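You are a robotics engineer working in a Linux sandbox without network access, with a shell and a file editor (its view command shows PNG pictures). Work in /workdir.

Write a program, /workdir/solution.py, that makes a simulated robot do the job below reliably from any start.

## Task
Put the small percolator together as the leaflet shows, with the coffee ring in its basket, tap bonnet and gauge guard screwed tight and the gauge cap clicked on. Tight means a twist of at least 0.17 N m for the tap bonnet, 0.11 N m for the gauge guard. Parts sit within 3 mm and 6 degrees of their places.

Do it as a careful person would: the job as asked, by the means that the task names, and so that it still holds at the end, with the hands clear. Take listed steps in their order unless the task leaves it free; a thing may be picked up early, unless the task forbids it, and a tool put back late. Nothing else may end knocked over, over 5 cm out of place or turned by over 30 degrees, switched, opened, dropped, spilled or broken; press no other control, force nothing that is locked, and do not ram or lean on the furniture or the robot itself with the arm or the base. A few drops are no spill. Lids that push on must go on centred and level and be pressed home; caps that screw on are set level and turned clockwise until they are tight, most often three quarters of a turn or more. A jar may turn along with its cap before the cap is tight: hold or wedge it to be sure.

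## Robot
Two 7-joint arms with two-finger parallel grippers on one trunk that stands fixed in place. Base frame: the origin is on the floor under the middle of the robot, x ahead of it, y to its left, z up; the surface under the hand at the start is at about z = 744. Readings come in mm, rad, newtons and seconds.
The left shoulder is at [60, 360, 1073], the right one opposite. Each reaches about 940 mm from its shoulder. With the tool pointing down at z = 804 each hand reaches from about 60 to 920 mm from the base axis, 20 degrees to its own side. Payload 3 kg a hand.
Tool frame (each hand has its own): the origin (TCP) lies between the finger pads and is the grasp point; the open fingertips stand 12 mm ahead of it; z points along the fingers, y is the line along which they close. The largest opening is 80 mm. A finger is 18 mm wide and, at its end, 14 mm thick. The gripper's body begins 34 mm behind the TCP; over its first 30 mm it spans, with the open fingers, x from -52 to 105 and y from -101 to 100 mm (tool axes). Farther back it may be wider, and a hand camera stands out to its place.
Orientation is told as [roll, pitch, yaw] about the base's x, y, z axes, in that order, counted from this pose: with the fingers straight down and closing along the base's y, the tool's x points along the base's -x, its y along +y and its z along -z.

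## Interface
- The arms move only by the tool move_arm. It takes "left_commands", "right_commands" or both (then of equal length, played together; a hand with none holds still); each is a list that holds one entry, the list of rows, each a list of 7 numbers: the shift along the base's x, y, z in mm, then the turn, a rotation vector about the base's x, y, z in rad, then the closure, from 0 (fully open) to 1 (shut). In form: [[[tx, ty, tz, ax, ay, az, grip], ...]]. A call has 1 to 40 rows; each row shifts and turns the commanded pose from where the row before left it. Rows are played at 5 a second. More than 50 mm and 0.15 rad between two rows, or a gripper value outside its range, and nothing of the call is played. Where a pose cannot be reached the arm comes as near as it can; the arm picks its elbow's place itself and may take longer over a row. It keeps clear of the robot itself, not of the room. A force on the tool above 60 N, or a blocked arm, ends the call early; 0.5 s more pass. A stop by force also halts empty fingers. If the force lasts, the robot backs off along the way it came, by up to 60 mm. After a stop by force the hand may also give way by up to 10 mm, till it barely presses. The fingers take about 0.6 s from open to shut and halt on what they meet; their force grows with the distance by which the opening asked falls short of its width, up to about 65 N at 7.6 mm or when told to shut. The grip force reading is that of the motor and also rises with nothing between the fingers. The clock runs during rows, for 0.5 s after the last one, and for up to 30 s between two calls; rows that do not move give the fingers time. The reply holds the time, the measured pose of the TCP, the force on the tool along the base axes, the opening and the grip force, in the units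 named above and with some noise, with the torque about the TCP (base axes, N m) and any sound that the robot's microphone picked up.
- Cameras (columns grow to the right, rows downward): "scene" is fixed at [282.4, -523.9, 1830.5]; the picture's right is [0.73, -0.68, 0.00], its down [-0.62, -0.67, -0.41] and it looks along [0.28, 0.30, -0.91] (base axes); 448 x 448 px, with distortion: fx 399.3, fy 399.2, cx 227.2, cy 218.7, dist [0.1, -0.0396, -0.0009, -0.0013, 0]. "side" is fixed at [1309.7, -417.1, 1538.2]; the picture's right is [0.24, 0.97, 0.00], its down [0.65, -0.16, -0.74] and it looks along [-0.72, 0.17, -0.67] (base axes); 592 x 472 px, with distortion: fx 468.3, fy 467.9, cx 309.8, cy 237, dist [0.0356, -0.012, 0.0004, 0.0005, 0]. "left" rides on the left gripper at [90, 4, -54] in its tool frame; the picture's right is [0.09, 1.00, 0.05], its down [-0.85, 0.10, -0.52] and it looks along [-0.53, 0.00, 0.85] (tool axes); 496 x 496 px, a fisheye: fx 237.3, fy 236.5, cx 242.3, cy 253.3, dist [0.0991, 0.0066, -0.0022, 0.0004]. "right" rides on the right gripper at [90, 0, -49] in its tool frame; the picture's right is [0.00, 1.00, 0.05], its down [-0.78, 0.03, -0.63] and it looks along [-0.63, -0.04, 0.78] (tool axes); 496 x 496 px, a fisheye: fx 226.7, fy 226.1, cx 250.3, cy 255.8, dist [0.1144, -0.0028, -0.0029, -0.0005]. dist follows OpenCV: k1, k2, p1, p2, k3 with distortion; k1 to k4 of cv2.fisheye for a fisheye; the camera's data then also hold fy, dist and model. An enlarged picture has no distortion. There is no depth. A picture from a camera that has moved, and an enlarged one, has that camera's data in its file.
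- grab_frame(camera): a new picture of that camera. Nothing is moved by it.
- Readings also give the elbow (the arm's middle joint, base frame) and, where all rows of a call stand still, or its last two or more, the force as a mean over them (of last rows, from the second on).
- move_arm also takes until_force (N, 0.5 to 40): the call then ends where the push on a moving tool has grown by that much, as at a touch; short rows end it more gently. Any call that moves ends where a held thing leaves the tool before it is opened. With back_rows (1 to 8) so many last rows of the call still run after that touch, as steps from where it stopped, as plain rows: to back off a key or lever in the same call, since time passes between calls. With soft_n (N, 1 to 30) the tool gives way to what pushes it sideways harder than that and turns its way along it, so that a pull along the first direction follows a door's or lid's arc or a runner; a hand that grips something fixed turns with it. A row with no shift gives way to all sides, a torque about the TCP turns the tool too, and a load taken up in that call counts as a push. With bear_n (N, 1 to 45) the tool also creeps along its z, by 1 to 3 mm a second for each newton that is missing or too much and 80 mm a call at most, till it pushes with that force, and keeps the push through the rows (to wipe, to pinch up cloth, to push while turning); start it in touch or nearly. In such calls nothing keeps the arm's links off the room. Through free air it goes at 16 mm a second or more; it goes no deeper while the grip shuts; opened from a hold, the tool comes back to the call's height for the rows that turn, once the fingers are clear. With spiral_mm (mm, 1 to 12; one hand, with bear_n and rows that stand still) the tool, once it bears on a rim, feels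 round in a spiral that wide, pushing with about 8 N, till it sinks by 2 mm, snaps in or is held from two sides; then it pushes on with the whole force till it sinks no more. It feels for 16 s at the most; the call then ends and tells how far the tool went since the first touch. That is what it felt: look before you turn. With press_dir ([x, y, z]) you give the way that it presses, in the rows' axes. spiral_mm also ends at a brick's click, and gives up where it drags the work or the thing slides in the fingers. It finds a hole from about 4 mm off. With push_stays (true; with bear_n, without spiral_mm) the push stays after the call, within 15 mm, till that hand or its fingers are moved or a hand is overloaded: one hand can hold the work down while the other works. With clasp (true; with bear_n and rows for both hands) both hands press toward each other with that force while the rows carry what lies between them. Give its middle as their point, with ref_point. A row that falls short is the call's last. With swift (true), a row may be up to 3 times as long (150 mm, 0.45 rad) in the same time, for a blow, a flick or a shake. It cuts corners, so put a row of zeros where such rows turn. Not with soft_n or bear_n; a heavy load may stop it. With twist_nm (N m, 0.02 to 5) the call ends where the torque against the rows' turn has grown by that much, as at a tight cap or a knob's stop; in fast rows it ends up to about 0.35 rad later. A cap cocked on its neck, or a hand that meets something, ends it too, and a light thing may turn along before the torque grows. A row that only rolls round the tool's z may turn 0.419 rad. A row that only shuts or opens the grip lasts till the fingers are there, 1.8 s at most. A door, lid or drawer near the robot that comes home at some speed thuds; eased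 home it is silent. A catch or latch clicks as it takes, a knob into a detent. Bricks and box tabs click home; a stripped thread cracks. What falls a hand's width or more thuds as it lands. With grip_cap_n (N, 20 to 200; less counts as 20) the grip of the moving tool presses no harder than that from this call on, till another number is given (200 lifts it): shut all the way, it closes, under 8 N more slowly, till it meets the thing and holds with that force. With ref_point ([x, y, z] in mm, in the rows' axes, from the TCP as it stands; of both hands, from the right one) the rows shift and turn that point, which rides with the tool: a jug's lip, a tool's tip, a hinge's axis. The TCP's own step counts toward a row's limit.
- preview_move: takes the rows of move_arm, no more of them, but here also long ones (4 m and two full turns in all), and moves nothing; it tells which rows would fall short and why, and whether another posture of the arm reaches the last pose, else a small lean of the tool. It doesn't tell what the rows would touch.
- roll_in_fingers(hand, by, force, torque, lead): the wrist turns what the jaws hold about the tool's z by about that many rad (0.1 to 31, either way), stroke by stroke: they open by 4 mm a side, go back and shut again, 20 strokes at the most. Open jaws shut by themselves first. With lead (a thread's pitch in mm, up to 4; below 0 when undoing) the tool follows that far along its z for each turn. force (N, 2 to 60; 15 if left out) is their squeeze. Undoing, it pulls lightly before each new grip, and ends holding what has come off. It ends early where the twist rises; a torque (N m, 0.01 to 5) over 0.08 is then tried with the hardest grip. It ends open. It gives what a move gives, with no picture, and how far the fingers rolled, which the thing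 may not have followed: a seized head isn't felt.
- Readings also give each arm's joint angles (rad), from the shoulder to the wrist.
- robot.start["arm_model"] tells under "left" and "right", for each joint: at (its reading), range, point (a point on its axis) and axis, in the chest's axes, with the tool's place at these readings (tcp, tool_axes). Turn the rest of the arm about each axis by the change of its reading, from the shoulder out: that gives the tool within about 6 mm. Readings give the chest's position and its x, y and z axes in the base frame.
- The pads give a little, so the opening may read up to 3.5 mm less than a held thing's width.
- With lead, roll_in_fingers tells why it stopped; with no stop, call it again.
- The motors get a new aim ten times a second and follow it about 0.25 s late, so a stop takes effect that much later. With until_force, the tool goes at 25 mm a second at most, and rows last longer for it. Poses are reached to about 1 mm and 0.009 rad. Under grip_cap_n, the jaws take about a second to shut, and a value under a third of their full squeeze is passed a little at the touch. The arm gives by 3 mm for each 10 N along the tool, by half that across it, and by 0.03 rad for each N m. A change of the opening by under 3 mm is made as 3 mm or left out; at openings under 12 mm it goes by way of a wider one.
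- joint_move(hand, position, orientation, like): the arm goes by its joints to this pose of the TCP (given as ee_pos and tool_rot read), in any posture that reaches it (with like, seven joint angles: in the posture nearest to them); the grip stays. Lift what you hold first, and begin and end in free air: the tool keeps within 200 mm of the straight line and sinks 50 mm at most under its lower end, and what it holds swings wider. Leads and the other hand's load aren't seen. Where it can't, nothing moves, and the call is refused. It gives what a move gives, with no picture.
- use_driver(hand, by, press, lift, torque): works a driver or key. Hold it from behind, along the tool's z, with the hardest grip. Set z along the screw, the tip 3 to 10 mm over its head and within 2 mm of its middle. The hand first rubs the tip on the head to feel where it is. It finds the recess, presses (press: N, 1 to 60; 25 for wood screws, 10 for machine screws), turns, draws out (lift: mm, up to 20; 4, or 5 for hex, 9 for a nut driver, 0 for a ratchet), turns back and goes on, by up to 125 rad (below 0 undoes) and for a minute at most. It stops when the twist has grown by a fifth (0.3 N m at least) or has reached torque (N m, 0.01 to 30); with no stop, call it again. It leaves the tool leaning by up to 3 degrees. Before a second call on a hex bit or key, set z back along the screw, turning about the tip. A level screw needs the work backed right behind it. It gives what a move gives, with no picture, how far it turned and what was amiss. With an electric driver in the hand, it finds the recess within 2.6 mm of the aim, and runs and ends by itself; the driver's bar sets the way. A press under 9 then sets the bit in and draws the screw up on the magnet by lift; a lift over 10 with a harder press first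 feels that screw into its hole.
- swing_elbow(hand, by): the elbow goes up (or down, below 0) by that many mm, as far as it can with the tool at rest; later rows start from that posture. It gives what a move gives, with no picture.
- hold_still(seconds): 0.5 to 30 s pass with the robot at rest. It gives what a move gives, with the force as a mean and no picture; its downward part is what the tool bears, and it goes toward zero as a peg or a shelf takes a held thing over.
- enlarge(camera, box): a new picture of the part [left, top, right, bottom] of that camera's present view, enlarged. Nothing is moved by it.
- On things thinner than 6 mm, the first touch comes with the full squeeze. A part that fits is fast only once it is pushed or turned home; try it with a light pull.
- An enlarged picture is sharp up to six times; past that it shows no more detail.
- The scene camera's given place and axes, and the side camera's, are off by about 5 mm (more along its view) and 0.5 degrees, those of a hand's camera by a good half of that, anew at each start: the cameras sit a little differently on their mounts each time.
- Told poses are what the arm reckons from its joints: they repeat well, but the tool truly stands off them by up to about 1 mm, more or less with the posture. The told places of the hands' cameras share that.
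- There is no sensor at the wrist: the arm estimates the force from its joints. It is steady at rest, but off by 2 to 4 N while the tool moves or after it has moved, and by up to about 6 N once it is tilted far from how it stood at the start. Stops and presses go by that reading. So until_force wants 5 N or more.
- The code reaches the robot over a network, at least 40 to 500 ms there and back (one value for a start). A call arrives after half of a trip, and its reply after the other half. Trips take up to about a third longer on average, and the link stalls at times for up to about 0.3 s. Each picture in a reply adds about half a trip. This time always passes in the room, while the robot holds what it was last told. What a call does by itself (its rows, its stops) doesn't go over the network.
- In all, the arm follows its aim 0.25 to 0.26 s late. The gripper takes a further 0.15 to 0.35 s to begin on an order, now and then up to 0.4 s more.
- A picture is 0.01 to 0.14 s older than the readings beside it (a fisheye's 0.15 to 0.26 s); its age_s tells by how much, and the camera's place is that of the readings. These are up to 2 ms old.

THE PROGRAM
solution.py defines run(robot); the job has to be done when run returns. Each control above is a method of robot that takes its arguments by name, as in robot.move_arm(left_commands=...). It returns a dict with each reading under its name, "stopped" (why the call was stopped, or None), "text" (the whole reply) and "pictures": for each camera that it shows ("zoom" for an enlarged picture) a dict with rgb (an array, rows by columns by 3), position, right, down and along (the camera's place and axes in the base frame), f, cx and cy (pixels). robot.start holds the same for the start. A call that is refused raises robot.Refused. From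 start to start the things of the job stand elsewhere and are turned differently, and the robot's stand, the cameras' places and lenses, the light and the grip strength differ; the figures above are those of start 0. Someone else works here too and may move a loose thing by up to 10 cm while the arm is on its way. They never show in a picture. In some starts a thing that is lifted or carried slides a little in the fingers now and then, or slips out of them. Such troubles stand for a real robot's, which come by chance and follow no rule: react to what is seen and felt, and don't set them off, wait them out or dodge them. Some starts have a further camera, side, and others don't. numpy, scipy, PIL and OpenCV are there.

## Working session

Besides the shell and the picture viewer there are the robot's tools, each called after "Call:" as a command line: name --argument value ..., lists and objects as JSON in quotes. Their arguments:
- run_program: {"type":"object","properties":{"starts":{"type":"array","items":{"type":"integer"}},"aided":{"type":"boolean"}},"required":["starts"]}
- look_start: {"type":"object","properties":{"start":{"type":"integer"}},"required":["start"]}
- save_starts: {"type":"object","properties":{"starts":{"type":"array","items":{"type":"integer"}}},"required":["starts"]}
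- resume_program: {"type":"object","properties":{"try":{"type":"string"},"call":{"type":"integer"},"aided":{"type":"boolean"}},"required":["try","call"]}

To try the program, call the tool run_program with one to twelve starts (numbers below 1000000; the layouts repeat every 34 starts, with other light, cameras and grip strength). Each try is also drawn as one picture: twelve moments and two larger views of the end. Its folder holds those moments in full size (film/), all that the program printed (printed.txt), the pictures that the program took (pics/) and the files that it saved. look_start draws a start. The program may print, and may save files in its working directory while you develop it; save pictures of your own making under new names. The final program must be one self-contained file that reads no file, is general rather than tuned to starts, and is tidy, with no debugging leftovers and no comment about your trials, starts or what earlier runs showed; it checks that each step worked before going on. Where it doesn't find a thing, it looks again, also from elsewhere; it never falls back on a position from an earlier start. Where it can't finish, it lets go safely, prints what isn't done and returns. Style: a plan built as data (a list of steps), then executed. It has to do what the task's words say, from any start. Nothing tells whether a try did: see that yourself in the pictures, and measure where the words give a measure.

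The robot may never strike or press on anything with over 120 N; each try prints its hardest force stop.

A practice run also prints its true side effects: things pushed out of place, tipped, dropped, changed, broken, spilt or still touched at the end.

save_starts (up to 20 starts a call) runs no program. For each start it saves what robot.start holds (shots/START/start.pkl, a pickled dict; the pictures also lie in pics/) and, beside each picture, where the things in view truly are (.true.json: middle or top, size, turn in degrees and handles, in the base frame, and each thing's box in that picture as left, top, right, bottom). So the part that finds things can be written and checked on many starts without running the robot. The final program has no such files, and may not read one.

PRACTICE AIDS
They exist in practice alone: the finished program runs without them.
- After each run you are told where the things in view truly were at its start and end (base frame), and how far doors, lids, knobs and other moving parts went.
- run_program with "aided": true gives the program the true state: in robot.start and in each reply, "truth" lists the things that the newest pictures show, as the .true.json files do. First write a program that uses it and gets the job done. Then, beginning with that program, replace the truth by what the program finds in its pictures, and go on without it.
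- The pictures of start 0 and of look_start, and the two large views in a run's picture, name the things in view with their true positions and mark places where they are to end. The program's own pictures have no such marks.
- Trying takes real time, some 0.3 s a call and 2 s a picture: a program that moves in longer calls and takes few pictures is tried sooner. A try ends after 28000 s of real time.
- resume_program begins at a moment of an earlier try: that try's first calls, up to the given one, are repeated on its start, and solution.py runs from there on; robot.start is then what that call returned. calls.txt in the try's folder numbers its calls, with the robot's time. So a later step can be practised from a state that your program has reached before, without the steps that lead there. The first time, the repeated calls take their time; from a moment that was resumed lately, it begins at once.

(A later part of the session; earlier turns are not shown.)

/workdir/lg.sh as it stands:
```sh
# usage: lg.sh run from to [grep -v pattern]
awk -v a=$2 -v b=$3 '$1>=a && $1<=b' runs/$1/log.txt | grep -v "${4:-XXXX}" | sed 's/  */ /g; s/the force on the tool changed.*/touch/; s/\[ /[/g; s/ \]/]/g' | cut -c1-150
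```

```bash
cd /workdir && cat dev/c_shapes.py dev/c_things.py dev/d_vision.py
```

```text
# ---------------------------------------------------------------- shapes
# A piece tells its surface (cloud), the edges that show from an eye, as points and
# tangents (edges), and which lines of sight it cuts (cuts).

ORIGIN = Pose(vec(0, 0, 0))


def along(a, b, step):
    """Evenly spread points between a and b."""
    count = max(1, round(float(norm(b - a)) / step))
    return a + (np.arange(count)[:, None] + 0.5) / count * (b - a)


def spun(profile, angle):
    return profile[..., :1] * level(angle) + profile[..., 1:] * UP


class Lathe:
    """A turned piece; its profile of (radius, height) runs counter-clockwise."""

    def __init__(self, profile, at=ORIGIN):
        self.at, self.a = at, np.array(profile, float)
        self.b = np.roll(self.a, -1, 0)
        self.normal = unit((self.b - self.a)[:, ::-1] * (1, -1))
        step = 0.45 * np.sqrt(self.a[:, 0].max())
        rings, flanks = [], []
        for a, b, normal, before in zip(self.a, self.b, self.normal, np.roll(self.normal, 1, 0)):
            if a[0] > 0:
                angle = along(vec(0), vec(2 * pi), step / a[0])[:, 0]
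                rings.append([spun(v, angle) for v in (a + 0.03 * (normal + before), normal, before)]
                             + [level(angle + pi / 2)])
            if a[0] + b[0] > 0 and normal[0] != 0:
                flanks += [(point + 0.03 * normal, normal, unit(b - a)) for point in along(a, b, 1.5 * step)]
        self.rings, self.flanks = np.concatenate(rings, 1), np.array(flanks).transpose(1, 0, 2)

    def cloud(self):
        profile = np.concatenate([self.a] + [along(a, b, 2.5) for a, b in zip(self.a, self.b)])
        return np.concatenate([spun(point, span(0, 2 * pi, 2.5 / max(point[0], 1))) for point in profile])

    def edges(self, eye):
        points, one, other, tangents = self.rings
        faces = (np.sum((eye - points) * one, 1) > 0).astype(int) + (np.sum((eye - points) * other, 1) > 0)
        shown = (faces == 1) | (faces == 2) & (np.sum(one * other, 1) < 0.8)
        point, normal, slope = self.flanks
        cosine = (point[:, 0] - normal[:, 1] / normal[:, 0] * (eye[2] - point[:, 1])) / (norm(eye[:2]) + 1e-9)
        grazed = (np.abs(cosine) < 1) & (normal[:, 0] > 0)
        angles = [heading(eye) + sign * np.arccos(cosine[grazed]) for sign in (1, -1)]
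        return (np.concatenate([points[shown]] + [spun(point[grazed], angle) for angle in angles]),
                np.concatenate([tangents[shown]] + [spun(slope[grazed], angle) for angle in angles]))

    def cuts(self, eye, sights):
        (out, up), (run, rise) = self.normal.T, (self.b - self.a).T
        u, v = np.sum(self.normal * self.a, 1) - up * eye[2], -up * sights[:, 2:]
        ss, se, ee = norm(sights[:, :2])[:, None] ** 2, sights[:, :2] @ eye[:2, None], eye[:2] @ eye[:2]
        A, B, C = out ** 2 * ss - v * v + 1e-12, out ** 2 * se - u * v, out ** 2 * ee - u * u
        t = (np.multiply.outer((-1, 1), np.sqrt((B * B - A * C).clip(0))) - B) / A
        r = np.sqrt(np.abs(ee + t * (2 * se + t * ss))) - self.a[:, 0]
        z = eye[2] + t * sights[:, 2:] - self.a[:, 1]
        share = (r * run + z * rise) / (run * run + rise * rise)
        return ((np.abs(t - 0.5) < 0.5) & (np.abs(share - 0.5) <= 0.5) & (np.abs(r * out + z * up) < 0.01)).any((0, 2))


class Blank(Lathe):
    """A turned piece whose edges are too faint to look for."""

    def edges(self, eye):
        return np.zeros((2, 0, 3))


class Lines:
    """Straight edges without a body."""

    def __init__(self, ends, step, at=ORIGIN):
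        self.at, ends = at, np.array(ends, float)
        runs = [along(a, b, step) for a, b in ends]
        self.points = np.concatenate(runs)
        self.tangents = np.repeat(unit(ends[:, 1] - ends[:, 0]), [len(run) for run in runs], 0)

    def cloud(self):
        return self.points

    def edges(self, eye):
        return self.points, self.tangents

    def cuts(self, eye, sights):
        return np.zeros(len(sights), bool)


class Fence(Lines):
    """Lines that do not show, but that the hand has to keep clear of."""

    edges = Blank.edges


class Block:
    """A box; only its edges along the given axes are looked for."""

    def __init__(self, low, high, at=ORIGIN, sharp=""):
        self.at, self.low, self.high = at, vec(*low), vec(*high)
        corners = lattice(*zip(self.low - 0.03, self.high + 0.03))
        ends = [(a, b) for a in corners for b in corners if (a != b).sum() == 1 and (a <= b).all()]
        lines = Lines(ends, 0.4 * np.sqrt(norm(self.high - self.low)))
        keep = lines.tangents @ [axis in sharp for axis in "xyz"] > 0.5
        self.points, self.tangents = lines.points[keep], lines.tangents[keep]

    def cloud(self):
        return box_points(self.low, self.high, 3)

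    def edges(self, eye):
        return self.points, self.tangents

    def cuts(self, eye, sights):
        a, b = (self.low - eye) / (sights + 1e-12), (self.high - eye) / (sights + 1e-12)
        return np.minimum(a, b).max(1).clip(0) < np.maximum(a, b).min(1).clip(None, 1)


class Coil:
    """A spring of four turns with flat ends."""

    def __init__(self, radius, height, wire):
        self.at, self.wire = ORIGIN, wire
        turns = span(0, 4, 1 / 24)
        rise = np.interp(turns, (0.65, 3.35), (wire, height - wire))
        self.core = radius * level(2 * pi * turns) + rise[:, None] * UP
        self.tangents = unit(np.gradient(self.core, axis=0))

    def cloud(self):
        return np.concatenate([self.core + self.wire * way for way in (UP, -UP, level(heading(self.core)))])

    def edges(self, eye):
        aside = self.wire * unit(np.cross(self.tangents, self.core - eye))
        return np.r_[self.core + aside, self.core - aside], np.r_[self.tangents, self.tangents]

    def cuts(self, eye, sights):
        beads = np.r_[self.core, (self.core[1:] + self.core[:-1]) / 2] - eye
        ahead = unit(sights) @ beads.T
        return ((norm(beads) ** 2 - ahead ** 2 < self.wire ** 2) & (ahead < norm(sights)[:, None] - 2.5)).any(1)


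class Shape:
    """A thing made of pieces.

    spots: pairs of a colour and points that show it;
    lying: the (lean, roll) in degrees at which it can rest besides upright;
    yaws: the headings at which it is sought upright; spins: how many turns about z a fit tries;
    rough: how far its true edges may lie off these."""

    def __init__(self, *pieces, spots=(), lying=(), yaws=(0.0,), spins=1, rough=0.25):
        self.pieces, self.spots, self.lying = pieces, spots, lying
        self.yaws, self.spins, self.rough, self.scale = yaws, spins, rough, vec(1, 1, 1)
        self.cloud = np.concatenate([piece.at.out(piece.cloud()) for piece in pieces])
        self.middle = (self.cloud.min(0) + self.cloud.max(0)) / 2
        self.size = norm(self.cloud - self.middle).max()
        self.radius, self.height = norm(self.cloud[:, :2]).max(), self.cloud[:, 2].max()

    def squeezed(self, share):
        """The shape pressed together along its y."""
        shape = copy(self)
        shape.scale = vec(1, share, 1)
        return shape

    def hides(self, eye, points):
        eye, points = eye / self.scale, points / self.scale
        sights, hidden = points - eye, np.zeros(len(points), bool)
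        nearest = (sights @ (self.middle - eye) / norm(sights) ** 2).clip(0, 1)
        near = norm(eye + nearest[:, None] * sights - self.middle) < self.size
        for piece in self.pieces if near.any() else ():
            hidden[near] |= piece.cuts(piece.at.into(eye), sights[near] @ piece.at.R)
        return hidden

    def edges(self, eye):
        found = [(piece.at, *piece.edges(piece.at.into(eye / self.scale))) for piece in self.pieces]
        points = np.concatenate([at.out(points) for at, points, _ in found]) * self.scale
        tangents = np.concatenate([tangents @ at.R.T for at, _, tangents in found]) * self.scale
        shown = ~self.hides(eye, points)
        return points[shown], tangents[shown]


def pipe(toward, height, radius, length):
    """A pipe that leaves the pot's wall."""
    axes = turn(heading(toward) * UP) @ turn(vec(0, pi / 2, 0))
    return Lathe([(0, 0), (radius, 0), (radius, length), (0, length)], Pose(84 * unit(toward) + height * UP, axes))


def circle(radius, height):
    return spun(vec(radius, height), np.arange(8) * pi / 4)


def spring(radius, height, wire, colour):
    coil = Coil(radius, height, wire)
    return Shape(coil, spots=[(colour, coil.core[48::3])], lying=FLAT, spins=6)


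def holder(x, y, inner, top):
    return Blank([(inner, TRAY_FLOOR), (inner + 3.2, TRAY_FLOOR), (inner + 3.2, top), (inner, top)], Pose(vec(x, y, 0)))


def tray(*holders):
    pieces = [Block((-135, -135, 0), (135, 135, TRAY_FLOOR - 0.1))]
    for side in np.arange(4) * pi / 2:
        pieces += [Lines([((139, -122, 10), (139, 122, 10))], 5, upright(AXIS, side)),
                   Fence([((x, -140, 12), (x, 140, 12)) for x in (136.5, 138, 139.5)], 2, upright(AXIS, side)),
                   Block((136, -127, 0), (138.5, 127, 9.9), upright(AXIS, side)),
                   Block((184, -12, 0), (190, 12, 9.9), upright(AXIS, side + pi / 4))]
    square = circle(1, 0) @ turn(pi / 8 * UP) / cos(pi / 8)
    return Shape(*pieces, *holders, spots=[("blue", 126 * square + TRAY_FLOOR * UP), ("warm", 156 * square)],
                 yaws=span(-0.78, 0.78, 0.07), rough=0.6)


def leaflet():
    sheet = Pose(vec(0, 0, 1.5), turn(vec(0, rad(29), 0)))
    margins = [("grey", sheet.out(lattice([-1], [y], span(20, 280, 40)))) for y in (-190, 190)]
    return Shape(Block((-1, -210, 0), (1, 210, 297), sheet, "yz"), Block((4, -205, 10), (12, 205, 303), sheet),
                 spots=margins + [("warm", lattice([-25], span(-190, 190, 50), [0]))],
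                 yaws=span(-0.8, 0.8, 0.06), rough=1.5)


TRAY_FLOOR, RIM = 4.0, 225.0
AXIS, TAP, GAUGE = vec(0, 0, 0), vec(130.7, 0, 0), 119 * level(rad(50))
STANDING, FLAT = [(0, 0)], [(90, 0)]
POT, TRAYS = "percolator", ("basket tray", "lid tray")
BODY = [(0, 5), (86.2, 5), (86.2, 55.6), (85.2, 55.7), (85.2, 223), (83, 223.2), (83, 58), (26, 58), (26, 72),
        (22.7, 72), (19.7, 65.5), (19.7, 61), (0, 61)]
FITTINGS = [
    Block((-25, 86, 188), (25, 112, 195), sharp="xy"), Block((-25, -112, 188), (25, -86, 195), sharp="xy"),
    Lathe([(0, 45.5), (5.7, 45.5), (7.4, 67.5), (12.8, 67.5), (12.8, 73.5), (0, 73.5)], Pose(TAP)),
    Lathe([(9.4, 73.5), (12.8, 73.5), (12.8, 97.4), (10.7, 97.4), (9.4, 96.1)], Pose(TAP)),
    Lathe([(0, 62.8), (11.8, 62.8), (11.8, 81), (7.45, 81), (7.45, 88.3), (0, 88.3)], Pose(GAUGE)),
    pipe(TAP, 78, 6.9, 37), pipe(GAUGE, 69.5, 5.3, 28)]
POT_BODY, POT_FITTINGS = Shape(Lathe(BODY), rough=0.6), Shape(Blank(BODY), *FITTINGS)
SHAPES = {
    POT: Shape(Lathe(BODY), *FITTINGS, rough=0.3),
    "basket tray": tray(holder(90, -85, 20.4, 10.3), holder(-50, 100, 10.2, 10)),
    "lid tray": tray(holder(99.5, 99.5, 12.1, 24), holder(29.5, 99.5, 7.6, 24)),
    "leaflet": leaflet(),
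    "pump stem": Shape(
        Lathe([(0, 0), (19.4, 0), (19.4, 1.3), (5, 7), (5, 68.6), (9, 68.6), (9, 71), (5, 71), (5, 148.3),
               (3.6, 149.7), (0, 149.7)]), lying=[(95, 0)]),
    "stem spring": spring(7.93, 15.8, 0.9, "grey"),
    "basket": Shape(
        Lathe([(5.4, 0), (66, 0), (66, 41.7), (63.2, 41.7), (63.2, 1.5), (9, 1.5), (9, 47.9), (5.4, 47.9)]), rough=0.3),
    "coffee ring": Shape(
        Lathe([(20, 2), (26, 0), (41, 0), (47, 2.5), (52.4, 8.5), (47.5, 15.3), (41, 18.3), (26, 18.3),
               (20.2, 16.2), (17, 13), (15.3, 9)]), rough=0.4),
    "spreader plate": Shape(
        Lathe([(9.8, 0), (68.2, 0), (68.2, 1.3), (13.5, 1.3), (13.5, 15.3), (9.8, 15.3)]), rough=0.3),
    "lid": Shape(
        Lathe([(0, 0), (81, 0), (81, 7.5), (87.8, 7.5), (87.8, 10.1), (8.5, 25), (8.5, 32.2), (16.3, 32.2),
               (16.3, 44), (14, 46.5), (0, 46.5)]), rough=0.3),
    "seat cup": Shape(
        Lathe([(0, 0), (6, 0), (9, 3.7), (9, 15.8), (4, 15.8), (4, 36.8), (3.2, 37.8), (0, 37.8)]),
        spots=[("red", circle(7, 12))], lying=FLAT),
    "tap spring": spring(6.62, 13.8, 0.8, "gold"),
    "bonnet": Shape(
        Lathe([(0, 21), (13.5, 21), (13.5, 0), (17.6, 0), (17.6, 9), (17, 9), (17, 24.7), (13, 28.8), (0, 28.8)]),
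        Block((-9.5, -3.7, 28.8), (9.5, 3.7, 54.8), sharp="xyz"),
        spots=[("red", circle(2, 47)), ("black", circle(13, 13))], lying=[(92, 0), (103, 90)], spins=5),
    "gauge guard": Shape(
        Lathe([(7.8, 0), (10.85, 0), (10.85, 124.6), (8.7, 124.6), (7.8, 123.6)]),
        spots=[("black", circle(8, 113))], lying=FLAT),
    "sight tube": Shape(
        Lathe([(0, 0), (6.5, 0), (6.5, 125.3), (5.7, 126.6), (0, 126.6)]), spots=[("grey", circle(3, 123))], lying=FLAT),
    "gauge cap": Shape(
        Lathe([(0, 18), (11, 18), (11, 0), (14.85, 0), (14.85, 8.1), (14.75, 8.1), (14.75, 19.7), (12, 23.8), (0, 23.8)]),
        spots=[("grey", circle(7, 22))], lying=FLAT),
}


# ---------------------------------------------------------------- vision

RANDOM = np.random.default_rng(0)
FAINT, SEEN, SURE = 0.3, 0.48, 0.6  # grades of how well a picture bears out a shape


class View:
    """A picture with its camera; `covers` are the (shape, pose) pairs that block its sight."""

    def __init__(self, picture, mount=ORIGIN, covers=()):
        axes = np.c_[picture["right"], picture["down"], picture["along"]]
        self.camera = Pose(np.array(picture["position"], float), Rotation.from_matrix(axes).as_matrix()) @ mount
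        self.eye, self.rgb, self.covers = self.camera.p, picture["rgb"], list(covers)
        self.focal, self.centre = vec(picture["f"], picture.get("fy", picture["f"])), vec(picture["cx"], picture["cy"])
        self.fisheye, self.dist = picture.get("model") == "fisheye", picture.get("dist")
        self.size, self.fields, self.tool = np.array(self.rgb.shape[1::-1]), {}, None

    def project(self, points):
        x, y, z = np.moveaxis(self.camera.into(points).astype(np.float32), -1, 0)
        if self.fisheye:
            r = np.hypot(x, y) + 1e-6
            angle = np.arctan2(r, z).clip(0, 1.4)
            scale = angle * np.polyval(np.float32([*self.dist[::-1], 1]), angle * angle) / r
        else:
            scale = 1 / z.clip(1)
            if self.dist is not None:
                square = ((x * x + y * y) * scale * scale).clip(0, 1)
                scale *= 1 + square * (float(self.dist[0]) + square * float(self.dist[1]))
        return np.stack([x * scale, y * scale], -1) * np.float32(self.focal) + np.float32(self.centre)

    def shows(self, points, things=()):
        """Which points lie in the picture and behind none of the covers and things."""
        shown = (np.abs(self.project(points) - self.size / 2) < self.size / 2 - 3).all(1)
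        shown &= unit(points - self.eye) @ self.camera.axis > 0.5
        for shape, pose in self.covers + list(things):
            shown[shown] = ~shape.hides(pose.into(self.eye), pose.into(points[shown]))
        return shown

    def scale(self, point):
        """Pixels to the mm at this point."""
        return self.focal[0] / max(norm(point - self.eye), 30)

    @cached_property
    def colours(self):
        """For each colour a map, from 0 to 1, of where it shows."""
        r, g, b = np.log(np.moveaxis(self.rgb, 2, 0) + np.float32(8))
        yellow, bright = (r + g) / 2 - b, self.rgb.max(2) / np.float32(np.percentile(self.rgb.max(2), 80) + 1)
        margins = {"blue": [b - r - 0.15], "warm": [r - b - 0.12], "red": [r - g - 0.34],
                   "gold": [yellow - 0.28, 0.55 - r + g], "black": [0.55 - bright, yellow + 0.25],
                   "grey": [0.25 - np.abs(yellow - 0.03), bright - 0.35]}
        return {colour: (0.5 + 5 * np.min(margin, 0)).clip(0, 1) for colour, margin in margins.items()}

    def colour(self, colour, points):
        return cv2.remap(self.colours[colour], self.project(points), None, cv2.INTER_LINEAR)

    @cached_property
    def contours(self):
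        """At each edge pixel, the edge's direction as a doubled angle, weighted by its strength."""
        image = cv2.GaussianBlur(np.sqrt(self.rgb.astype(np.float32) + 6), (0, 0), 0.9)
        dx, dy = cv2.Scharr(image, -1, 1, 0), cv2.Scharr(image, -1, 0, 1)
        doubled = np.sum((dx + 1j * dy) ** 2, 2)
        slope = np.sqrt(doubled)
        slope /= max(np.percentile(np.abs(slope[self.rgb.max(2) > 12]), 30), 0.5)
        edges = cv2.Canny(np.int16(30 * slope.real), np.int16(30 * slope.imag), 70, 130, L2gradient=True) > 0
        crisp = cv2.morphologyEx(np.abs(slope), cv2.MORPH_TOPHAT, np.ones((7, 7))) / 4.5
        doubled *= edges * crisp ** 3 / (1 + crisp ** 3) / (np.abs(doubled) + 1e-6)
        return np.dstack([doubled.real, doubled.imag]).astype(np.float32)

    def field(self, blur):
        grade = round(2 * np.log2(np.clip(blur, 1, 20)))
        if grade not in self.fields:
            blur = 2 ** (grade / 2)
            spread = cv2.GaussianBlur(self.contours, (0, 0), blur) * np.float32(2.6 * blur)
            self.fields[grade] = spread / np.maximum(np.hypot(spread[..., :1], spread[..., 1:]), 1)
        return self.fields[grade]

    def match(self, points, tangents, blur):
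        """From -1 to 1: how well the picture's edges bear out each of these rows of edge points."""
        at = self.project(points)
        dx, dy = np.moveaxis(self.project(points + tangents) - at, -1, 0)
        seen = cv2.remap(self.field(blur), at, None, cv2.INTER_LINEAR)
        return (seen[..., 0] * (dy * dy - dx * dx) - 2 * seen[..., 1] * dx * dy) / (dx * dx + dy * dy + 1e-9)


@dataclass(frozen=True)
class Fit:
    pose: Pose
    match: float  # the share of the edges in sight that the pictures bear out
    sight: float  # the share of the edges that are in sight
    count: int = 0       # their number
    colour: float = 1.0  # less than 1 if the shape's colours do not show

    def likeness(self, weight):
        """The match, with this weight given to the colours."""
        return self.match * (1 - weight * (1 - self.colour))


def best_of(fits, weight=0.0):
    return max(fits, key=lambda fit: fit.likeness(weight), default=Fit(ORIGIN, 0.0, 0.0))


def edges_in_sight(shape, pose, view, things):
    points, tangents = shape.edges(pose.into(view.eye))
    shown = view.shows(pose.out(points), things)
    return points[shown], tangents[shown], shown.mean() if len(shown) else 0.0


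class Fitting:
    """Seeks the pose near a guess at which a shape's edges lie on those of the views.

    `doubt` tells how far it may shift along and turn about each axis of the frame `about`.
    A change holds these six amounts as multiples of the doubt."""

    def __init__(self, shape, guess, views, doubt, things=(), about=None):
        self.shape, self.views, self.things, self.doubt = shape, views, things, np.array(doubt, float)
        self.about = about or Pose(guess.out(shape.middle))
        self.within = self.about.inverse() @ guess

    def pose(self, change):
        change = change * self.doubt
        pose = self.about @ Pose(change[:3], turn(change[3:])) @ self.within
        return Pose(pose.p, turn(rotvec(pose.R)))

    def gather(self, change):
        """Takes the edges in sight, and how far a change moves each of them across the picture."""
        pose, self.edges, self.sight, self.count, effects = self.pose(change), [], 0.0, 0, []
        for view in self.views:
            points, tangents, share = edges_in_sight(self.shape, pose, view, self.things)
            if len(points) > 8:
                every, self.sight, self.count = ceil(len(points) / 200), max(self.sight, share), self.count + len(points)
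                points, tangents = points[::every], tangents[::every]
                across = unit(np.cross(tangents, points - pose.into(view.eye)))
                self.edges.append((view, points, tangents, across, view.scale(pose.out(points).mean(0))))
                across = across @ pose.R.T @ self.about.R
                effects.append(np.c_[across, np.cross(self.about.into(pose.out(points)), across)] * self.doubt)
        self.effect = np.concatenate(effects) if effects else None
        return bool(effects)

    def matches(self, changes, blur):
        changes = changes * self.doubt
        R = self.about.R @ turn(changes[:, 3:])
        p, R = self.about.out(changes[:, :3]) + R @ self.within.p, (R @ self.within.R).transpose(0, 2, 1)
        return np.concatenate([view.match(p[:, None] + points @ R, tangents @ R, blur * scale)
                               for view, points, tangents, _, scale in self.edges], 1)

    def polish(self, change):
        """Draws each edge to the nearest one in its picture."""
        pose, steps, weights, misses = self.pose(change), span(-3, 3, 0.5)[:, None], [], []
        for view, points, tangents, across, scale in self.edges:
            width = max(self.shape.rough, 1 / scale)
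            seen = view.match(pose.out(points + width * steps[..., None] * across), tangents @ pose.R.T, width * scale / 2)
            seen = seen.clip(1e-3) ** 2 * np.exp(-steps ** 2 / 4)
            weights.append(0.15 * np.sqrt(seen.max(0)) / width ** 2)
            misses.append(width * np.sum(seen * steps, 0) / seen.sum(0))
        pull, hold = self.effect.T * np.concatenate(weights), 2 / (2 + change ** 2)
        return change + np.linalg.solve(pull @ self.effect + np.diag(hold), pull @ np.concatenate(misses) - hold * change)

    def coloured(self, pose):
        shares = [1.0]
        for colour, points in self.shape.spots:
            points, seen = pose.out(points), []
            for view in self.views:
                shown = view.shows(points + 13 * unit(view.eye - points), [*self.things, (self.shape, pose)])
                seen += list(view.colour(colour, points[None])[0][shown])
            shares += [np.mean(seen) / 0.5] if len(seen) > 2 else []
        return min(shares)

    def solve(self, reach):
        """`reach` is how far off the edges may be; a random search narrows down from there."""
        best = np.zeros((1, 6))
        for stage, radius in enumerate(np.geomspace(reach, 0.4, 3 + ceil(2.2 * np.log(reach / 0.4)))):
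            if stage % 3 == 0 and not self.gather(best[0]):
                return Fit(self.pose(best[0]), 0.0, 0.0)
            firmness = self.effect.T @ self.effect * 4 / len(self.effect) / radius ** 2 + np.eye(6) * reach / radius
            jumps = RANDOM.multivariate_normal(np.zeros(6), np.linalg.inv(firmness), 90 if stage else 300)
            parents = np.r_[best, np.zeros((1, 6))]
            changes = np.r_[parents, np.resize(parents, jumps.shape) + jumps]
            match = self.matches(changes, max(self.shape.rough, 0.35 * radius)).mean(1)
            best = changes[np.argsort(0.012 * np.log1p(changes ** 2).sum(1) - match)[:7]]
        change = best[0]
        for _ in range(5):
            change = self.polish(change)
        match = float(self.matches(change[None], self.shape.rough).mean())
        return Fit(self.pose(change), match, self.sight, self.count, self.coloured(self.pose(change)))


def scan(shape, places, rests, views, blur, count):
    """The best few of all the poses made of one of the places and one of the rests."""
    total = np.zeros((len(rests), len(places)))
    for view in views:
        known = {}
        for row, rest in zip(total, rests):
            middles = places + rest.out(shape.middle)
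            eyes = (view.eye - middles) @ rest.R
            keys = np.rint(np.c_[5 * unit(eyes), 2 * np.log(norm(eyes))]) @ (1, 16, 256, 4096)
            for key in np.unique(keys):
                group = np.flatnonzero(keys == key)[:30000]
                if key not in known:
                    points, tangents = shape.edges(shape.middle + eyes[group].mean(0))
                    some = np.linspace(0, len(points) - 1, 48).astype(int)
                    known[key] = points[some], tangents[some]
                points, tangents = known[key]
                row[group] += view.match(places[group, None] + rest.out(points), tangents @ rest.R.T,
                                         blur * view.scale(middles[group[0]])).mean(1)
                for colour, spots in shape.spots:
                    row[group] += view.colour(colour, places[group, None] + rest.out(spots)).mean(1).clip(0, 0.6)
    found = []
    for _ in range(min(count, total.size)):
        i, j = np.unravel_index(total.argmax(), total.shape)
        found.append(rests[i].shifted(places[j]))
        for row, rest in zip(total, rests):
            if np.trace(rest.R.T @ rests[i].R) > 2.4:
                row[norm(places - places[j]) < max(4 * blur, 0.4 * shape.radius)] = -9
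    return found
```

```bash
cd /workdir && sh lg.sh 032_start43 319 600 "travel\|refine\|suspect" | grep -v "held\|pot perc" | cut -c1-140
```

```text
 319 528 inspect bonnet m 0.55 s 1.00 d [-0. 0.1 -0.3] lean 0.3 err [-0.3 -0.5 0.3] #191
 319 528 off [0.01 -0.1 -0.25] 0.26
 319 528 TRUE [0.58 0.99 93.] tilt 0 yaw -135.0 pot [719.25 -348.67 734.] -73.0
 319 528 STEP screw bonnet 0.17
 323 534 centre bonnet m 0.64 s 1.00 d [0.3 0.1 -0.2] lean 0.0 err [-0.3 0.2 0.1] #192
 323 534 TRUE [0.58 0.99 93.] tilt 0 yaw -135.0 pot [719.25 -348.67 734.] -73.0
 325 538 centre bonnet m 0.64 s 1.00 d [0. -0.1 0.1] lean 0.0 err [-0.3 0.1 0.2] #193
 325 538 TRUE [0.58 0.99 93.] tilt 0 yaw -135.0 pot [719.25 -348.67 734.] -73.0
 327 545 stroke 85 grip 0 F [-2.8 0.4 -0.4] T 0.09 twist -0.06
 328 545 centre bonnet m 0.63 s 0.95 d [0.6 -0.7 -0.2] lean 0.0 err [-0. -0.1 -0.] #194
 328 545 TRUE [-0.37 -0.49 93.] tilt 0 yaw 140.0 pot [718.11 -349.19 734.] -72.0
 330 549 centre bonnet m 0.64 s 0.95 d [-0. -0.1 -0.] lean 0.0 err [-0.1 -0.1 -0.1] #195
 330 549 TRUE [-0.37 -0.49 93.] tilt 0 yaw 140.0 pot [718.11 -349.19 734.] -72.0
 333 557 stroke 85 grip 0 F [-2. 1.7 0.6] T 0.13 twist -0.08
 336 564 stroke 85 grip 0 F [-4.3 -1.5 -0.4] T 0.17 twist -0.01
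 337 564 centre bonnet m 0.61 s 0.97 d [-0.3 -0.7 -0.9] lean 0.0 err [-0.6 0.1 0.] #196
 337 564 TRUE [-0.06 0.46 92.] tilt 0 yaw -32.0 pot [718.11 -349.19 734.] -72.0
 339 567 centre bonnet m 0.64 s 0.95 d [-0. -0.3 0.] lean 0.0 err [0. 0.4 0.1] #197
 339 567 TRUE [-0.06 0.46 92.] tilt 0 yaw -32.0 pot [718.11 -349.19 734.] -72.0
 342 575 stroke 85 grip 0 F [-3.2 1. -0.2] T 0.04 twist -0.04
 343 575 centre bonnet m 0.65 s 0.93 d [0.2 -0.7 -0.2] lean 0.0 err [-0.2 -0.7 -0.1] #198
 343 575 TRUE [-0.06 0.46 92.] tilt 0 yaw -118.0 pot [718.11 -349.19 734.] -72.0
 345 578 centre bonnet m 0.67 s 0.95 d [0.1 -0.2 -0.1] lean 0.0 err [-0.6 -0.1 -0.2] #199
 345 578 TRUE [-0.06 0.46 92.] tilt 0 yaw -118.0 pot [718.11 -349.19 734.] -72.0
 348 585 stroke 85 grip 0 F [-2.5 0.9 -0.5] T 0.05 twist -0.04
 351 593 stroke 85 grip 0 F [0.7 0.8 0.1] T 0.08 twist -0.04
 354 601 stroke 85 grip 0 F [-1.8 0.4 -0.7] T 0.15 twist -0.04
 355 601 centre bonnet m 0.58 s 0.95 d [0.3 -1.2 -1.2] lean 0.0 err [0.4 0.4 -0.4] #200
 355 601 TRUE [0.26 -0.38 91.] tilt 0 yaw -15.0 pot [716.95 -349.72 734.] -71.0
 357 604 centre bonnet m 0.60 s 0.95 d [-0.5 -0.3 -0.1] lean 0.0 err [-0.1 -0.7 -0.5] #201
 357 604 TRUE [0.26 -0.38 91.] tilt 0 yaw -15.0 pot [716.95 -349.72 734.] -71.0
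 360 612 stroke 85 grip 0 F [-6. 0.5 -0.5] T 0.13 twist -0.03
 361 612 centre bonnet m 0.66 s 0.94 d [1.1 -1.7 -0.1] lean 0.0 err [-0. -0.6 0.4] #202
 361 612 TRUE [-0.36 0.89 90.] tilt 0 yaw -101.0 pot [716.95 -350.72 734.] -71.0
 363 615 centre bonnet m 0.63 s 0.94 d [0.1 -0.1 -0.1] lean 0.0 err [-0.4 -0.1 0.3] #203
 363 615 TRUE [-0.36 0.89 90.] tilt 0 yaw -101.0 pot [716.95 -350.72 734.] -71.0
 366 623 stroke 85 grip 0 F [-2.9 -0.1 0.7] T 0.12 twist 0.01
 369 630 stroke 85 grip 0 F [-2. 0.2 -0.5] T -0.07 twist 0.0
 370 630 centre bonnet m 0.61 s 0.94 d [0.3 -1.8 -0.5] lean 0.0 err [0.5 0.1 -0.3] #204
 370 630 TRUE [0.92 -0.29 90.] tilt 0 yaw 85.0 pot [716.78 -351.25 734.] -70.0
 372 633 centre bonnet m 0.62 s 0.94 d [-0.1 -0.3 -0.] lean 0.0 err [-0. -0.8 -0.3] #205
 372 633 TRUE [0.92 -0.29 90.] tilt 0 yaw 85.0 pot [716.78 -351.25 734.] -70.0
 375 641 stroke 85 grip 0 F [-2.3 0. 0.2] T 0.12 twist 0.0
 378 649 stroke 85 grip 0 F [-4. -0.9 0.3] T 0.3 twist 0.04
 379 649 centre bonnet m 0.61 s 0.96 d [0.2 -2.1 -0.7] lean 0.0 err [0.2 -0.3 -0.] #206
 379 649 TRUE [0.32 -0.79 89.] tilt 0 yaw -91.0 pot [715.61 -351.79 734.] -69.0
 381 652 centre bonnet m 0.61 s 0.94 d [-0.1 -0.1 0.] lean 0.0 err [-0.5 -0.4 -0.] #207
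 381 652 TRUE [0.32 -0.79 89.] tilt 0 yaw -91.0 pot [715.61 -351.79 734.] -69.0
 384 660 stroke 50 grip 0 F [0.4 0.2 0.] T 0.3 twist 0.05
 385 660 centre bonnet m 0.64 s 0.93 d [0.2 -2.1 -0.2] lean 0.0 err [-0.5 -0.5 -0.2] #208
 385 660 TRUE [-0.25 0.5 89.] tilt 0 yaw -131.0 pot [715.61 -352.79 734.] -69.0
 387 662 centre bonnet m 0.61 s 0.95 d [0. -0.1 -0.] lean 0.0 err [-0.7 -0. -0.3] #209
 387 662 TRUE [-0.25 0.5 89.] tilt 0 yaw -131.0 pot [715.61 -352.79 734.] -69.0
 390 668 stroke 22 grip 28 F [-2.8 -0.1 -0.4] T 0.36 twist 0.18
 391 668 centre bonnet m 0.69 s 0.95 d [0.3 -1.3 -0.] lean 0.0 err [0.2 0.6 -0.3] #210
 391 668 TRUE [0.12 -0.35 89.] tilt 0 yaw -130.0 pot [716.42 -353.32 734.] -68.0
 393 670 centre bonnet m 0.65 s 0.94 d [0. 0. -0.] lean 0.0 err [0.4 0.5 -0.3] #211
 393 670 TRUE [0.12 -0.35 89.] tilt 0 yaw -130.0 pot [716.42 -353.32 734.] -68.0
 396 678 stroke 22 grip 34 F [-5.5 1.3 0.5] T 0.31 twist 0.21
 397 678 centre bonnet m 0.71 s 0.93 d [0.2 -0.9 -0.2] lean 0.0 err [0.3 -0.3 -0.5] #212
 397 678 TRUE [0.12 -0.35 89.] tilt 0 yaw -130.0 pot [716.42 -353.32 734.] -68.0
 399 680 centre bonnet m 0.62 s 0.95 d [0.1 -0. 0.1] lean 0.0 err [0.3 -0.4 -0.4] #213
 399 680 TRUE [0.12 -0.35 89.] tilt 0 yaw -130.0 pot [716.42 -353.32 734.] -68.0
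 402 686 stroke 22 grip 40 F [-4.8 -0.7 0.3] T 0.34 twist 0.26
 403 686 centre bonnet m 0.71 s 0.95 d [-0. -1. -0.] lean 0.0 err [0.3 0.1 -0.5] #214
 403 686 TRUE [0.49 0.57 89.] tilt 0 yaw -130.0 pot [717.42 -353.32 734.] -68.0
 405 689 centre bonnet m 0.66 s 0.95 d [0.1 -0. 0.] lean 0.0 err [0.4 -0. -0.4] #215
 405 689 TRUE [0.49 0.57 89.] tilt 0 yaw -130.0 pot [717.42 -353.32 734.] -68.0
 408 695 stroke 22 grip 46 F [-5.5 1.1 0.7] T 0.4 twist 0.31
 409 695 centre bonnet m 0.70 s 0.94 d [-0.4 -0.4 0.1] lean 0.0 err [-0. -0.2 -0.3] #216
 409 695 TRUE [0.49 0.57 89.] tilt 0 yaw -130.0 pot [717.42 -353.32 734.] -68.0
 411 697 centre bonnet m 0.65 s 0.95 d [0.3 -0.1 -0.] lean 0.0 err [0.2 -0.3 -0.3] #217
 411 697 TRUE [0.49 0.57 89.] tilt 0 yaw -130.0 pot [717.42 -353.32 734.] -68.0
 414 704 stroke 22 grip 46 F [-6. 0.7 0.] T 0.6 twist 0.39
 417 706 inspect bonnet m 0.73 s 1.00 d [0.4 0.4 -1.1] lean 0.5 err [0. -0.9 0.2] #220
 417 706 off [-0.55 -0.2 -1.07] 0.46
 417 706 TRUE [0.49 0.57 89.] tilt 0 yaw -129.0 pot [717.42 -353.32 734.] -68.0
 417 706 STEP fit gauge guard
 417 706 plan right direct [15. 0. 0.] [75. 0. -0.] 3.46
 422 713 plan right direct [15. 0. 0.] [75. 0. -0.] 0.46
 424 718 at gauge guard m 0.82 s 0.91 d [0.4 -0. -0.4] lean 0.0 err [-1.2 -0.1 0.8] #223
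 425 720 shut gap 21.4 miss [0.51 0.6 -0.]
 435 733 lowered to 86.06 floor 84.5 off [0.29 0.27] F [-3.7 -0.7 2.3]
 436 733 TRUE [0.79 0.22 86.5] tilt 0 yaw -151.0 pot [717.42 -353.32 734.] -68.0
 439 737 inspect gauge guard m 0.80 s 1.00 d [-0.1 -0.2 -0.4] lean 0.1 err [0. -0.9 0.6] #231
 439 737 off [0.15 0.14 -0.4] 0.13
 439 737 TRUE [0.79 0.22 86.5] tilt 0 yaw -151.0 pot [717.42 -353.32 734.] -68.0
 439 737 STEP screw gauge guard 0.11
 442 742 centre gauge guard m 0.86 s 1.00 d [-0.3 -0.3 -0.3] lean 0.0 err [-1.2 0. 0.3] #232
 442 742 TRUE [0.79 0.22 86.5] tilt 0 yaw -151.0 pot [717.42 -353.32 734.] -68.0
 444 746 centre gauge guard m 0.82 s 1.00 d [0.1 -0.1 -0.] lean 0.0 err [-1.2 -0. 0.3] #233
 444 746 TRUE [0.79 0.22 86.5] tilt 0 yaw -151.0 pot [717.42 -353.32 734.] -68.0
 446 752 stroke 75 grip 0 F [-0.1 -0.1 0.1] T 0.17 twist 0.0
 447 752 centre gauge guard m 0.75 s 1.00 d [-0.2 0.5 -0.3] lean 0.0 err [0.2 0.1 1.] #234
 447 752 TRUE [0.79 0.22 85.5] tilt 0 yaw 134.0 pot [717.42 -354.32 734.] -68.0
 449 754 centre gauge guard m 0.78 s 1.00 d [0. -0.2 -0.1] lean 0.0 err [0.2 -0.3 0.9] #235
 449 754 TRUE [0.79 0.22 85.5] tilt 0 yaw 134.0 pot [717.42 -354.32 734.] -68.0
 452 763 stroke 75 grip 0 F [-0.6 -1.6 -1.] T -0.08 twist -0.07
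 455 771 stroke 75 grip 0 F [0.4 -0.3 0.2] T 0.16 twist -0.01
 458 778 stroke 75 grip 0 F [0.7 1. 0.2] T 0.18 twist -0.01
 459 778 centre gauge guard m 0.85 s 1.00 d [-1.7 0.7 -1.1] lean 0.0 err [-0.5 0.2 -0.1] #236
 459 778 TRUE [1.72 -0.15 85.5] tilt 0 yaw -91.0 pot [717.42 -354.32 734.] -68.0
 461 781 centre gauge guard m 0.77 s 1.00 d [0.1 -0.7 -0.3] lean 0.0 err [0.2 -0.1 -0.4] #237
 461 781 TRUE [1.72 -0.15 85.5] tilt 0 yaw -91.0 pot [717.42 -354.32 734.] -68.0
 464 788 stroke 75 grip 0 F [0.2 -0.3 -0.1] T 0.07 twist -0.01
 467 795 stroke 75 grip 0 F [-0.1 0.2 -0.3] T 0.08 twist -0.01
 470 804 stroke 75 grip 0 F [1.1 0.1 0.1] T 0.15 twist 0.0
 471 804 centre gauge guard m 0.75 s 1.00 d [-1.5 0.6 -0.7] lean 0.0 err [0.3 -0.4 -0.] #238
 471 804 TRUE [1.99 -0.02 84.5] tilt 0 yaw 42.0 pot [717.61 -354.79 734.] -69.0
 473 806 centre gauge guard m 0.76 s 1.00 d [-0. 0.1 0.1] lean 0.0 err [-0.3 -0.2 0.] #239
 473 806 TRUE [1.99 -0.02 84.5] tilt 0 yaw 42.0 pot [717.61 -354.79 734.] -69.0
 476 814 stroke 75 grip 0 F [-1.3 4. -0.1] T 0.13 twist -0.08
 477 814 centre gauge guard m 0.82 s 1.00 d [-1.9 0.8 -0.3] lean 0.0 err [-0.1 -0.7 0.7] #240
 477 814 TRUE [0.99 -0.44 83.5] tilt 0 yaw -33.0 pot [716.78 -356.25 734.] -70.0
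 479 816 centre gauge guard m 0.76 s 1.00 d [0. -0.2 -0.1] lean 0.0 err [-0.7 -0.2 0.6] #241
 479 816 TRUE [0.99 -0.44 83.5] tilt 0 yaw -33.0 pot [716.78 -356.25 734.] -70.0
 482 823 stroke 75 grip 0 F [-0.4 2.4 1.2] T 0.13 twist 0.06
 485 832 stroke 75 grip 0 F [-0.9 -1.2 -3.5] T 0.12 twist -0.04
 486 832 centre gauge guard m 0.81 s 1.00 d [-2.2 0.4 -0.6] lean 0.0 err [0.1 -0.7 -0.1] #242
 486 832 TRUE [1.29 -0.25 83.5] tilt 0 yaw 174.0 pot [716.95 -357.72 734.] -71.0
 488 835 centre gauge guard m 0.76 s 1.00 d [0. -0.1 0.] lean 0.0 err [-0.6 -0.4 -0.] #243
 488 835 TRUE [1.29 -0.25 83.5] tilt 0 yaw 174.0 pot [716.95 -357.72 734.] -71.0
 491 842 stroke 75 grip 0 F [2.7 1.3 -0.5] T 0.05 twist 0.01
 494 850 stroke 75 grip 0 F [-1.2 3.2 -0.4] T 0.13 twist -0.03
 495 850 centre gauge guard m 0.67 s 1.00 d [-2.6 1.5 -0.7] lean 0.0 err [0.6 -0.1 0.3] #244
 495 850 TRUE [1.6 -0.02 82.5] tilt 0 yaw 26.0 pot [716.11 -359.19 734.] -72.0
 497 852 centre gauge guard m 0.70 s 1.00 d [-0. 0. 0.] lean 0.0 err [0.1 -0.6 0.3] #245
 497 852 TRUE [1.6 -0.02 82.5] tilt 0 yaw 26.0 pot [716.11 -359.19 734.] -72.0
 500 860 stroke 75 grip 0 F [0.1 3.5 0.4] T 0.04 twist -0.04
 501 860 centre gauge guard m 0.66 s 1.00 d [-3.2 1.5 -0.2] lean 0.0 err [-0.1 -0.3 0.1] #246
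 501 860 TRUE [1.62 -0.71 82.5] tilt 0 yaw -50.0 pot [715.25 -360.67 734.] -73.0
 503 862 centre gauge guard m 0.71 s 1.00 d [-0. -0.1 -0.] lean 0.0 err [-0.4 -0. 0.1] #247
 503 862 TRUE [1.62 -0.71 82.5] tilt 0 yaw -49.0 pot [715.25 -360.67 734.] -73.0
 506 870 stroke 75 grip 0 F [3. 2. 0.5] T 0.04 twist -0.02
 507 870 centre gauge guard m 0.78 s 1.00 d [-3. 0.9 0.1] lean 0.0 err [-1.4 -0.6 1.2] #248
 507 870 TRUE [1.96 -0.41 81.5] tilt 0 yaw -122.0 pot [715.4 -361.14 734.] -74.0
 509 872 centre gauge guard m 0.72 s 1.00 d [-0. 0.2 0.] lean 0.0 err [-1.3 0.5 0.2] #249
 509 872 TRUE [1.07 -0.78 82.5] tilt 0 yaw -90.0 pot [715.53 -362.62 734.] -75.0
 512 878 stroke 22 grip 28 F [0.1 0. -0.1] T -0.07 twist 0.0
 515 885 stroke 22 grip 28 F [-2.7 0.4 -0.4] T 0.09 twist 0.02
 516 885 centre gauge guard m 0.70 s 0.97 d [-0.3 4.8 -0.4] lean 0.0 err [-0.5 -0.2 0.8] #250
 516 885 TRUE [0.81 0.2 81.5] tilt 0 yaw -137.0 pot [713.77 -364.59 734.] -77.0
 518 887 centre gauge guard m 0.73 s 1.00 d [0.3 -0.3 -0.1] lean 0.0 err [-0.2 -0.2 0.6] #251
 518 887 TRUE [0.81 0.2 81.5] tilt 0 yaw -137.0 pot [713.77 -364.59 734.] -77.0
 521 894 stroke 22 grip 28 F [2.5 1.3 0.1] T 0.11 twist 0.03
 524 900 stroke 22 grip 28 F [-1.2 -2.4 2.9] T 0.2 twist 0.1
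 527 908 stroke 22 grip 28 F [-4.3 -4.5 1.2] T 0.17 twist 0.07
 528 908 centre gauge guard m 0.75 s 0.97 d [-0.5 4.6 0.1] lean 0.0 err [-1.4 -0.7 0.7] #252
 528 908 TRUE [2.51 -0.55 81.5] tilt 0 yaw -163.0 pot [716.07 -367.05 734.] -80.0
 530 910 centre gauge guard m 0.68 s 1.00 d [0.5 -0.2 -0.1] lean 0.0 err [-1.1 -0.3 0.6] #253
 530 910 TRUE [2.51 -0.55 81.5] tilt 0 yaw -163.0 pot [716.07 -367.05 734.] -80.0
 533 917 stroke 22 grip 28 F [-4.9 0. 3.4] T 0.15 twist 0.05
 534 917 centre gauge guard m 0.69 s 0.97 d [1. 4.1 0.1] lean 0.0 err [-0.8 -0.6 0.7] #254
 534 917 TRUE [1.82 0.13 81.5] tilt 0 yaw -167.0 pot [718.34 -370.02 734.] -84.0
 536 919 centre gauge guard m 0.68 s 1.00 d [0.4 -0.2 -0.3] lean 0.0 err [-0.5 -0.5 0.4] #255
 536 919 TRUE [1.82 0.13 81.5] tilt 0 yaw -167.0 pot [718.34 -370.02 734.] -84.0
 539 925 stroke 22 grip 28 F [-0.1 -2.4 2.6] T 0.22 twist 0.12
 542 932 stroke 22 grip 28 F [-4.9 -4.6 0.5] T 0.3 twist 0.19
 543 932 centre gauge guard m 0.72 s 0.96 d [1.4 5.3 0.3] lean 0.0 err [-0.7 -0.4 0.7] #256
 543 932 TRUE [1.23 0.18 81.5] tilt 0 yaw -171.0 pot [719.48 -373.01 734.] -88.0
 545 934 centre gauge guard m 0.68 s 1.00 d [0.3 -0.1 -0.1] lean 0.0 err [-0.5 -0.3 0.6] #257
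 545 934 TRUE [1.23 0.18 81.5] tilt 0 yaw -171.0 pot [719.48 -373.01 734.] -88.0
 548 940 stroke 22 grip 34 F [0.5 0.2 -0.4] T 0.32 twist 0.23
 549 940 centre gauge guard m 0.73 s 1.00 d [-0.1 0.1 0.1] lean 0.0 err [-0.5 -0.4 0.6] #258
 549 940 TRUE [1.23 0.18 81.5] tilt 0 yaw -171.0 pot [719.48 -373.01 734.] -88.0
 551 942 centre gauge guard m 0.71 s 1.00 d [-0. 0. -0.] lean 0.0 err [-0.6 -0.1 0.6] #259
 551 942 TRUE [1.23 0.18 81.5] tilt 0 yaw -171.0 pot [719.48 -373.01 734.] -88.0
 554 948 stroke 22 grip 34 F [-4.3 -2.4 -0.1] T 0.27 twist 0.16
 555 948 centre gauge guard m 0.72 s 1.00 d [0.6 1. 0.1] lean 0.0 err [-0.9 -0.4 0.7] #260
 555 948 TRUE [1.19 -0.82 81.5] tilt 0 yaw -171.0 pot [718.48 -373.01 734.] -88.0
 557 950 centre gauge guard m 0.70 s 1.00 d [-0.3 0.2 0.1] lean 0.0 err [-1.3 0.2 0.8] #261
 557 950 TRUE [1.19 -0.82 81.5] tilt 0 yaw -171.0 pot [718.48 -373.01 734.] -88.0
 560 957 stroke 22 grip 40 F [-4.2 -3. 0.2] T 0.32 twist 0.26
 561 957 centre gauge guard m 0.72 s 1.00 d [0.5 0.4 0.1] lean 0.0 err [-0.7 0.1 0.9] #262
 561 957 TRUE [1.19 -0.82 81.5] tilt 0 yaw -171.0 pot [718.48 -373.01 734.] -88.0
 563 959 centre gauge guard m 0.69 s 1.00 d [-0.4 0.3 0.1] lean 0.0 err [-1.1 0.7 1.] #263
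 563 959 TRUE [1.23 0.18 81.5] tilt 0 yaw -171.0 pot [718.48 -372.01 734.] -88.0
 566 966 stroke 22 grip 40 F [-3.6 -2.8 -0.1] T 0.12 twist 0.17
 567 966 centre gauge guard m 0.73 s 1.00 d [0.7 0.3 -0.1] lean 0.0 err [-0.5 -0.5 0.9] #264
 567 966 TRUE [0.61 0.01 81.5] tilt 0 yaw -172.0 pot [718.5 -373.5 734.] -89.0
 569 968 centre gauge guard m 0.68 s 1.00 d [-0.1 0.1 -0.1] lean 0.0 err [-0.8 -0.1 0.8] #265
 569 968 TRUE [0.62 1.01 81.5] tilt 0 yaw -172.0 pot [718.5 -372.5 734.] -89.0
 572 974 stroke 22 grip 46 F [-5.4 -1.8 2.6] T 0.26 twist 0.25
 573 974 centre gauge guard m 0.72 s 1.00 d [0.8 0.6 -0.1] lean 0.0 err [-0.9 0.2 0.7] #266
 573 974 TRUE [0.61 0.01 81.5] tilt 0 yaw -172.0 pot [718.5 -372.5 734.] -89.0
 575 976 centre gauge guard m 0.63 s 1.00 d [0.3 -0.2 0.] lean 0.0 err [-0.5 0.3 -0.3] #267
 575 976 TRUE [0.61 0.01 83.5] tilt 0 yaw -172.0 pot [718.5 -372.5 733.] -89.0
 578 983 stroke 22 grip 46 F [-7. -3.2 3.5] T 0.49 twist 0.3
 581 985 inspect gauge guard m 0.68 s 1.00 d [-1.6 2.4 -0.7] lean 0.3 err [0.4 -1.1 0.8] #271
 581 985 off [0.54 -2.8 -0.71] 0.25
 581 985 TRUE [2.01 -1.16 81.5] tilt 0 yaw -173.0 pot [719.5 -372. 734.] -90.0
 583 987 inspect gauge guard m 0.66 s 1.00 d [-1.5 3. -1.3] lean 0.7 err [0.5 -0.5 0.1] #273
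 583 987 off [0.27 -3.37 -1.34] 0.65
 583 987 TRUE [2.01 -1.16 81.5] tilt 0 yaw -173.0 pot [719.5 -372. 734.] -90.0
 586 992 centre gauge guard m 0.75 s 1.00 d [-0.4 0.4 0.5] lean 0.0 err [-0.6 -0. 0.6] #274
 586 992 TRUE [2.01 -1.16 81.5] tilt 0 yaw -173.0 pot [719.5 -372. 734.] -90.0
 587 996 > move_arm stopped in row 11 (right hand): touch
 587 996 TROUBLE the hand met something over the gauge guard
 591 1000 centre gauge guard m 0.83 s 1.00 d [-0.2 -0.1 0.2] lean 0.0 err [-0.8 -0.1 0.8] #275
 591 1000 TRUE [2.01 -1.16 81.5] tilt 0 yaw -173.0 pot [719.5 -372. 734.] -90.0
 592 1004 > move_arm stopped in row 10 (right hand): touch
 592 1004 TROUBLE the hand met something over the gauge guard
 595 1013 END
```

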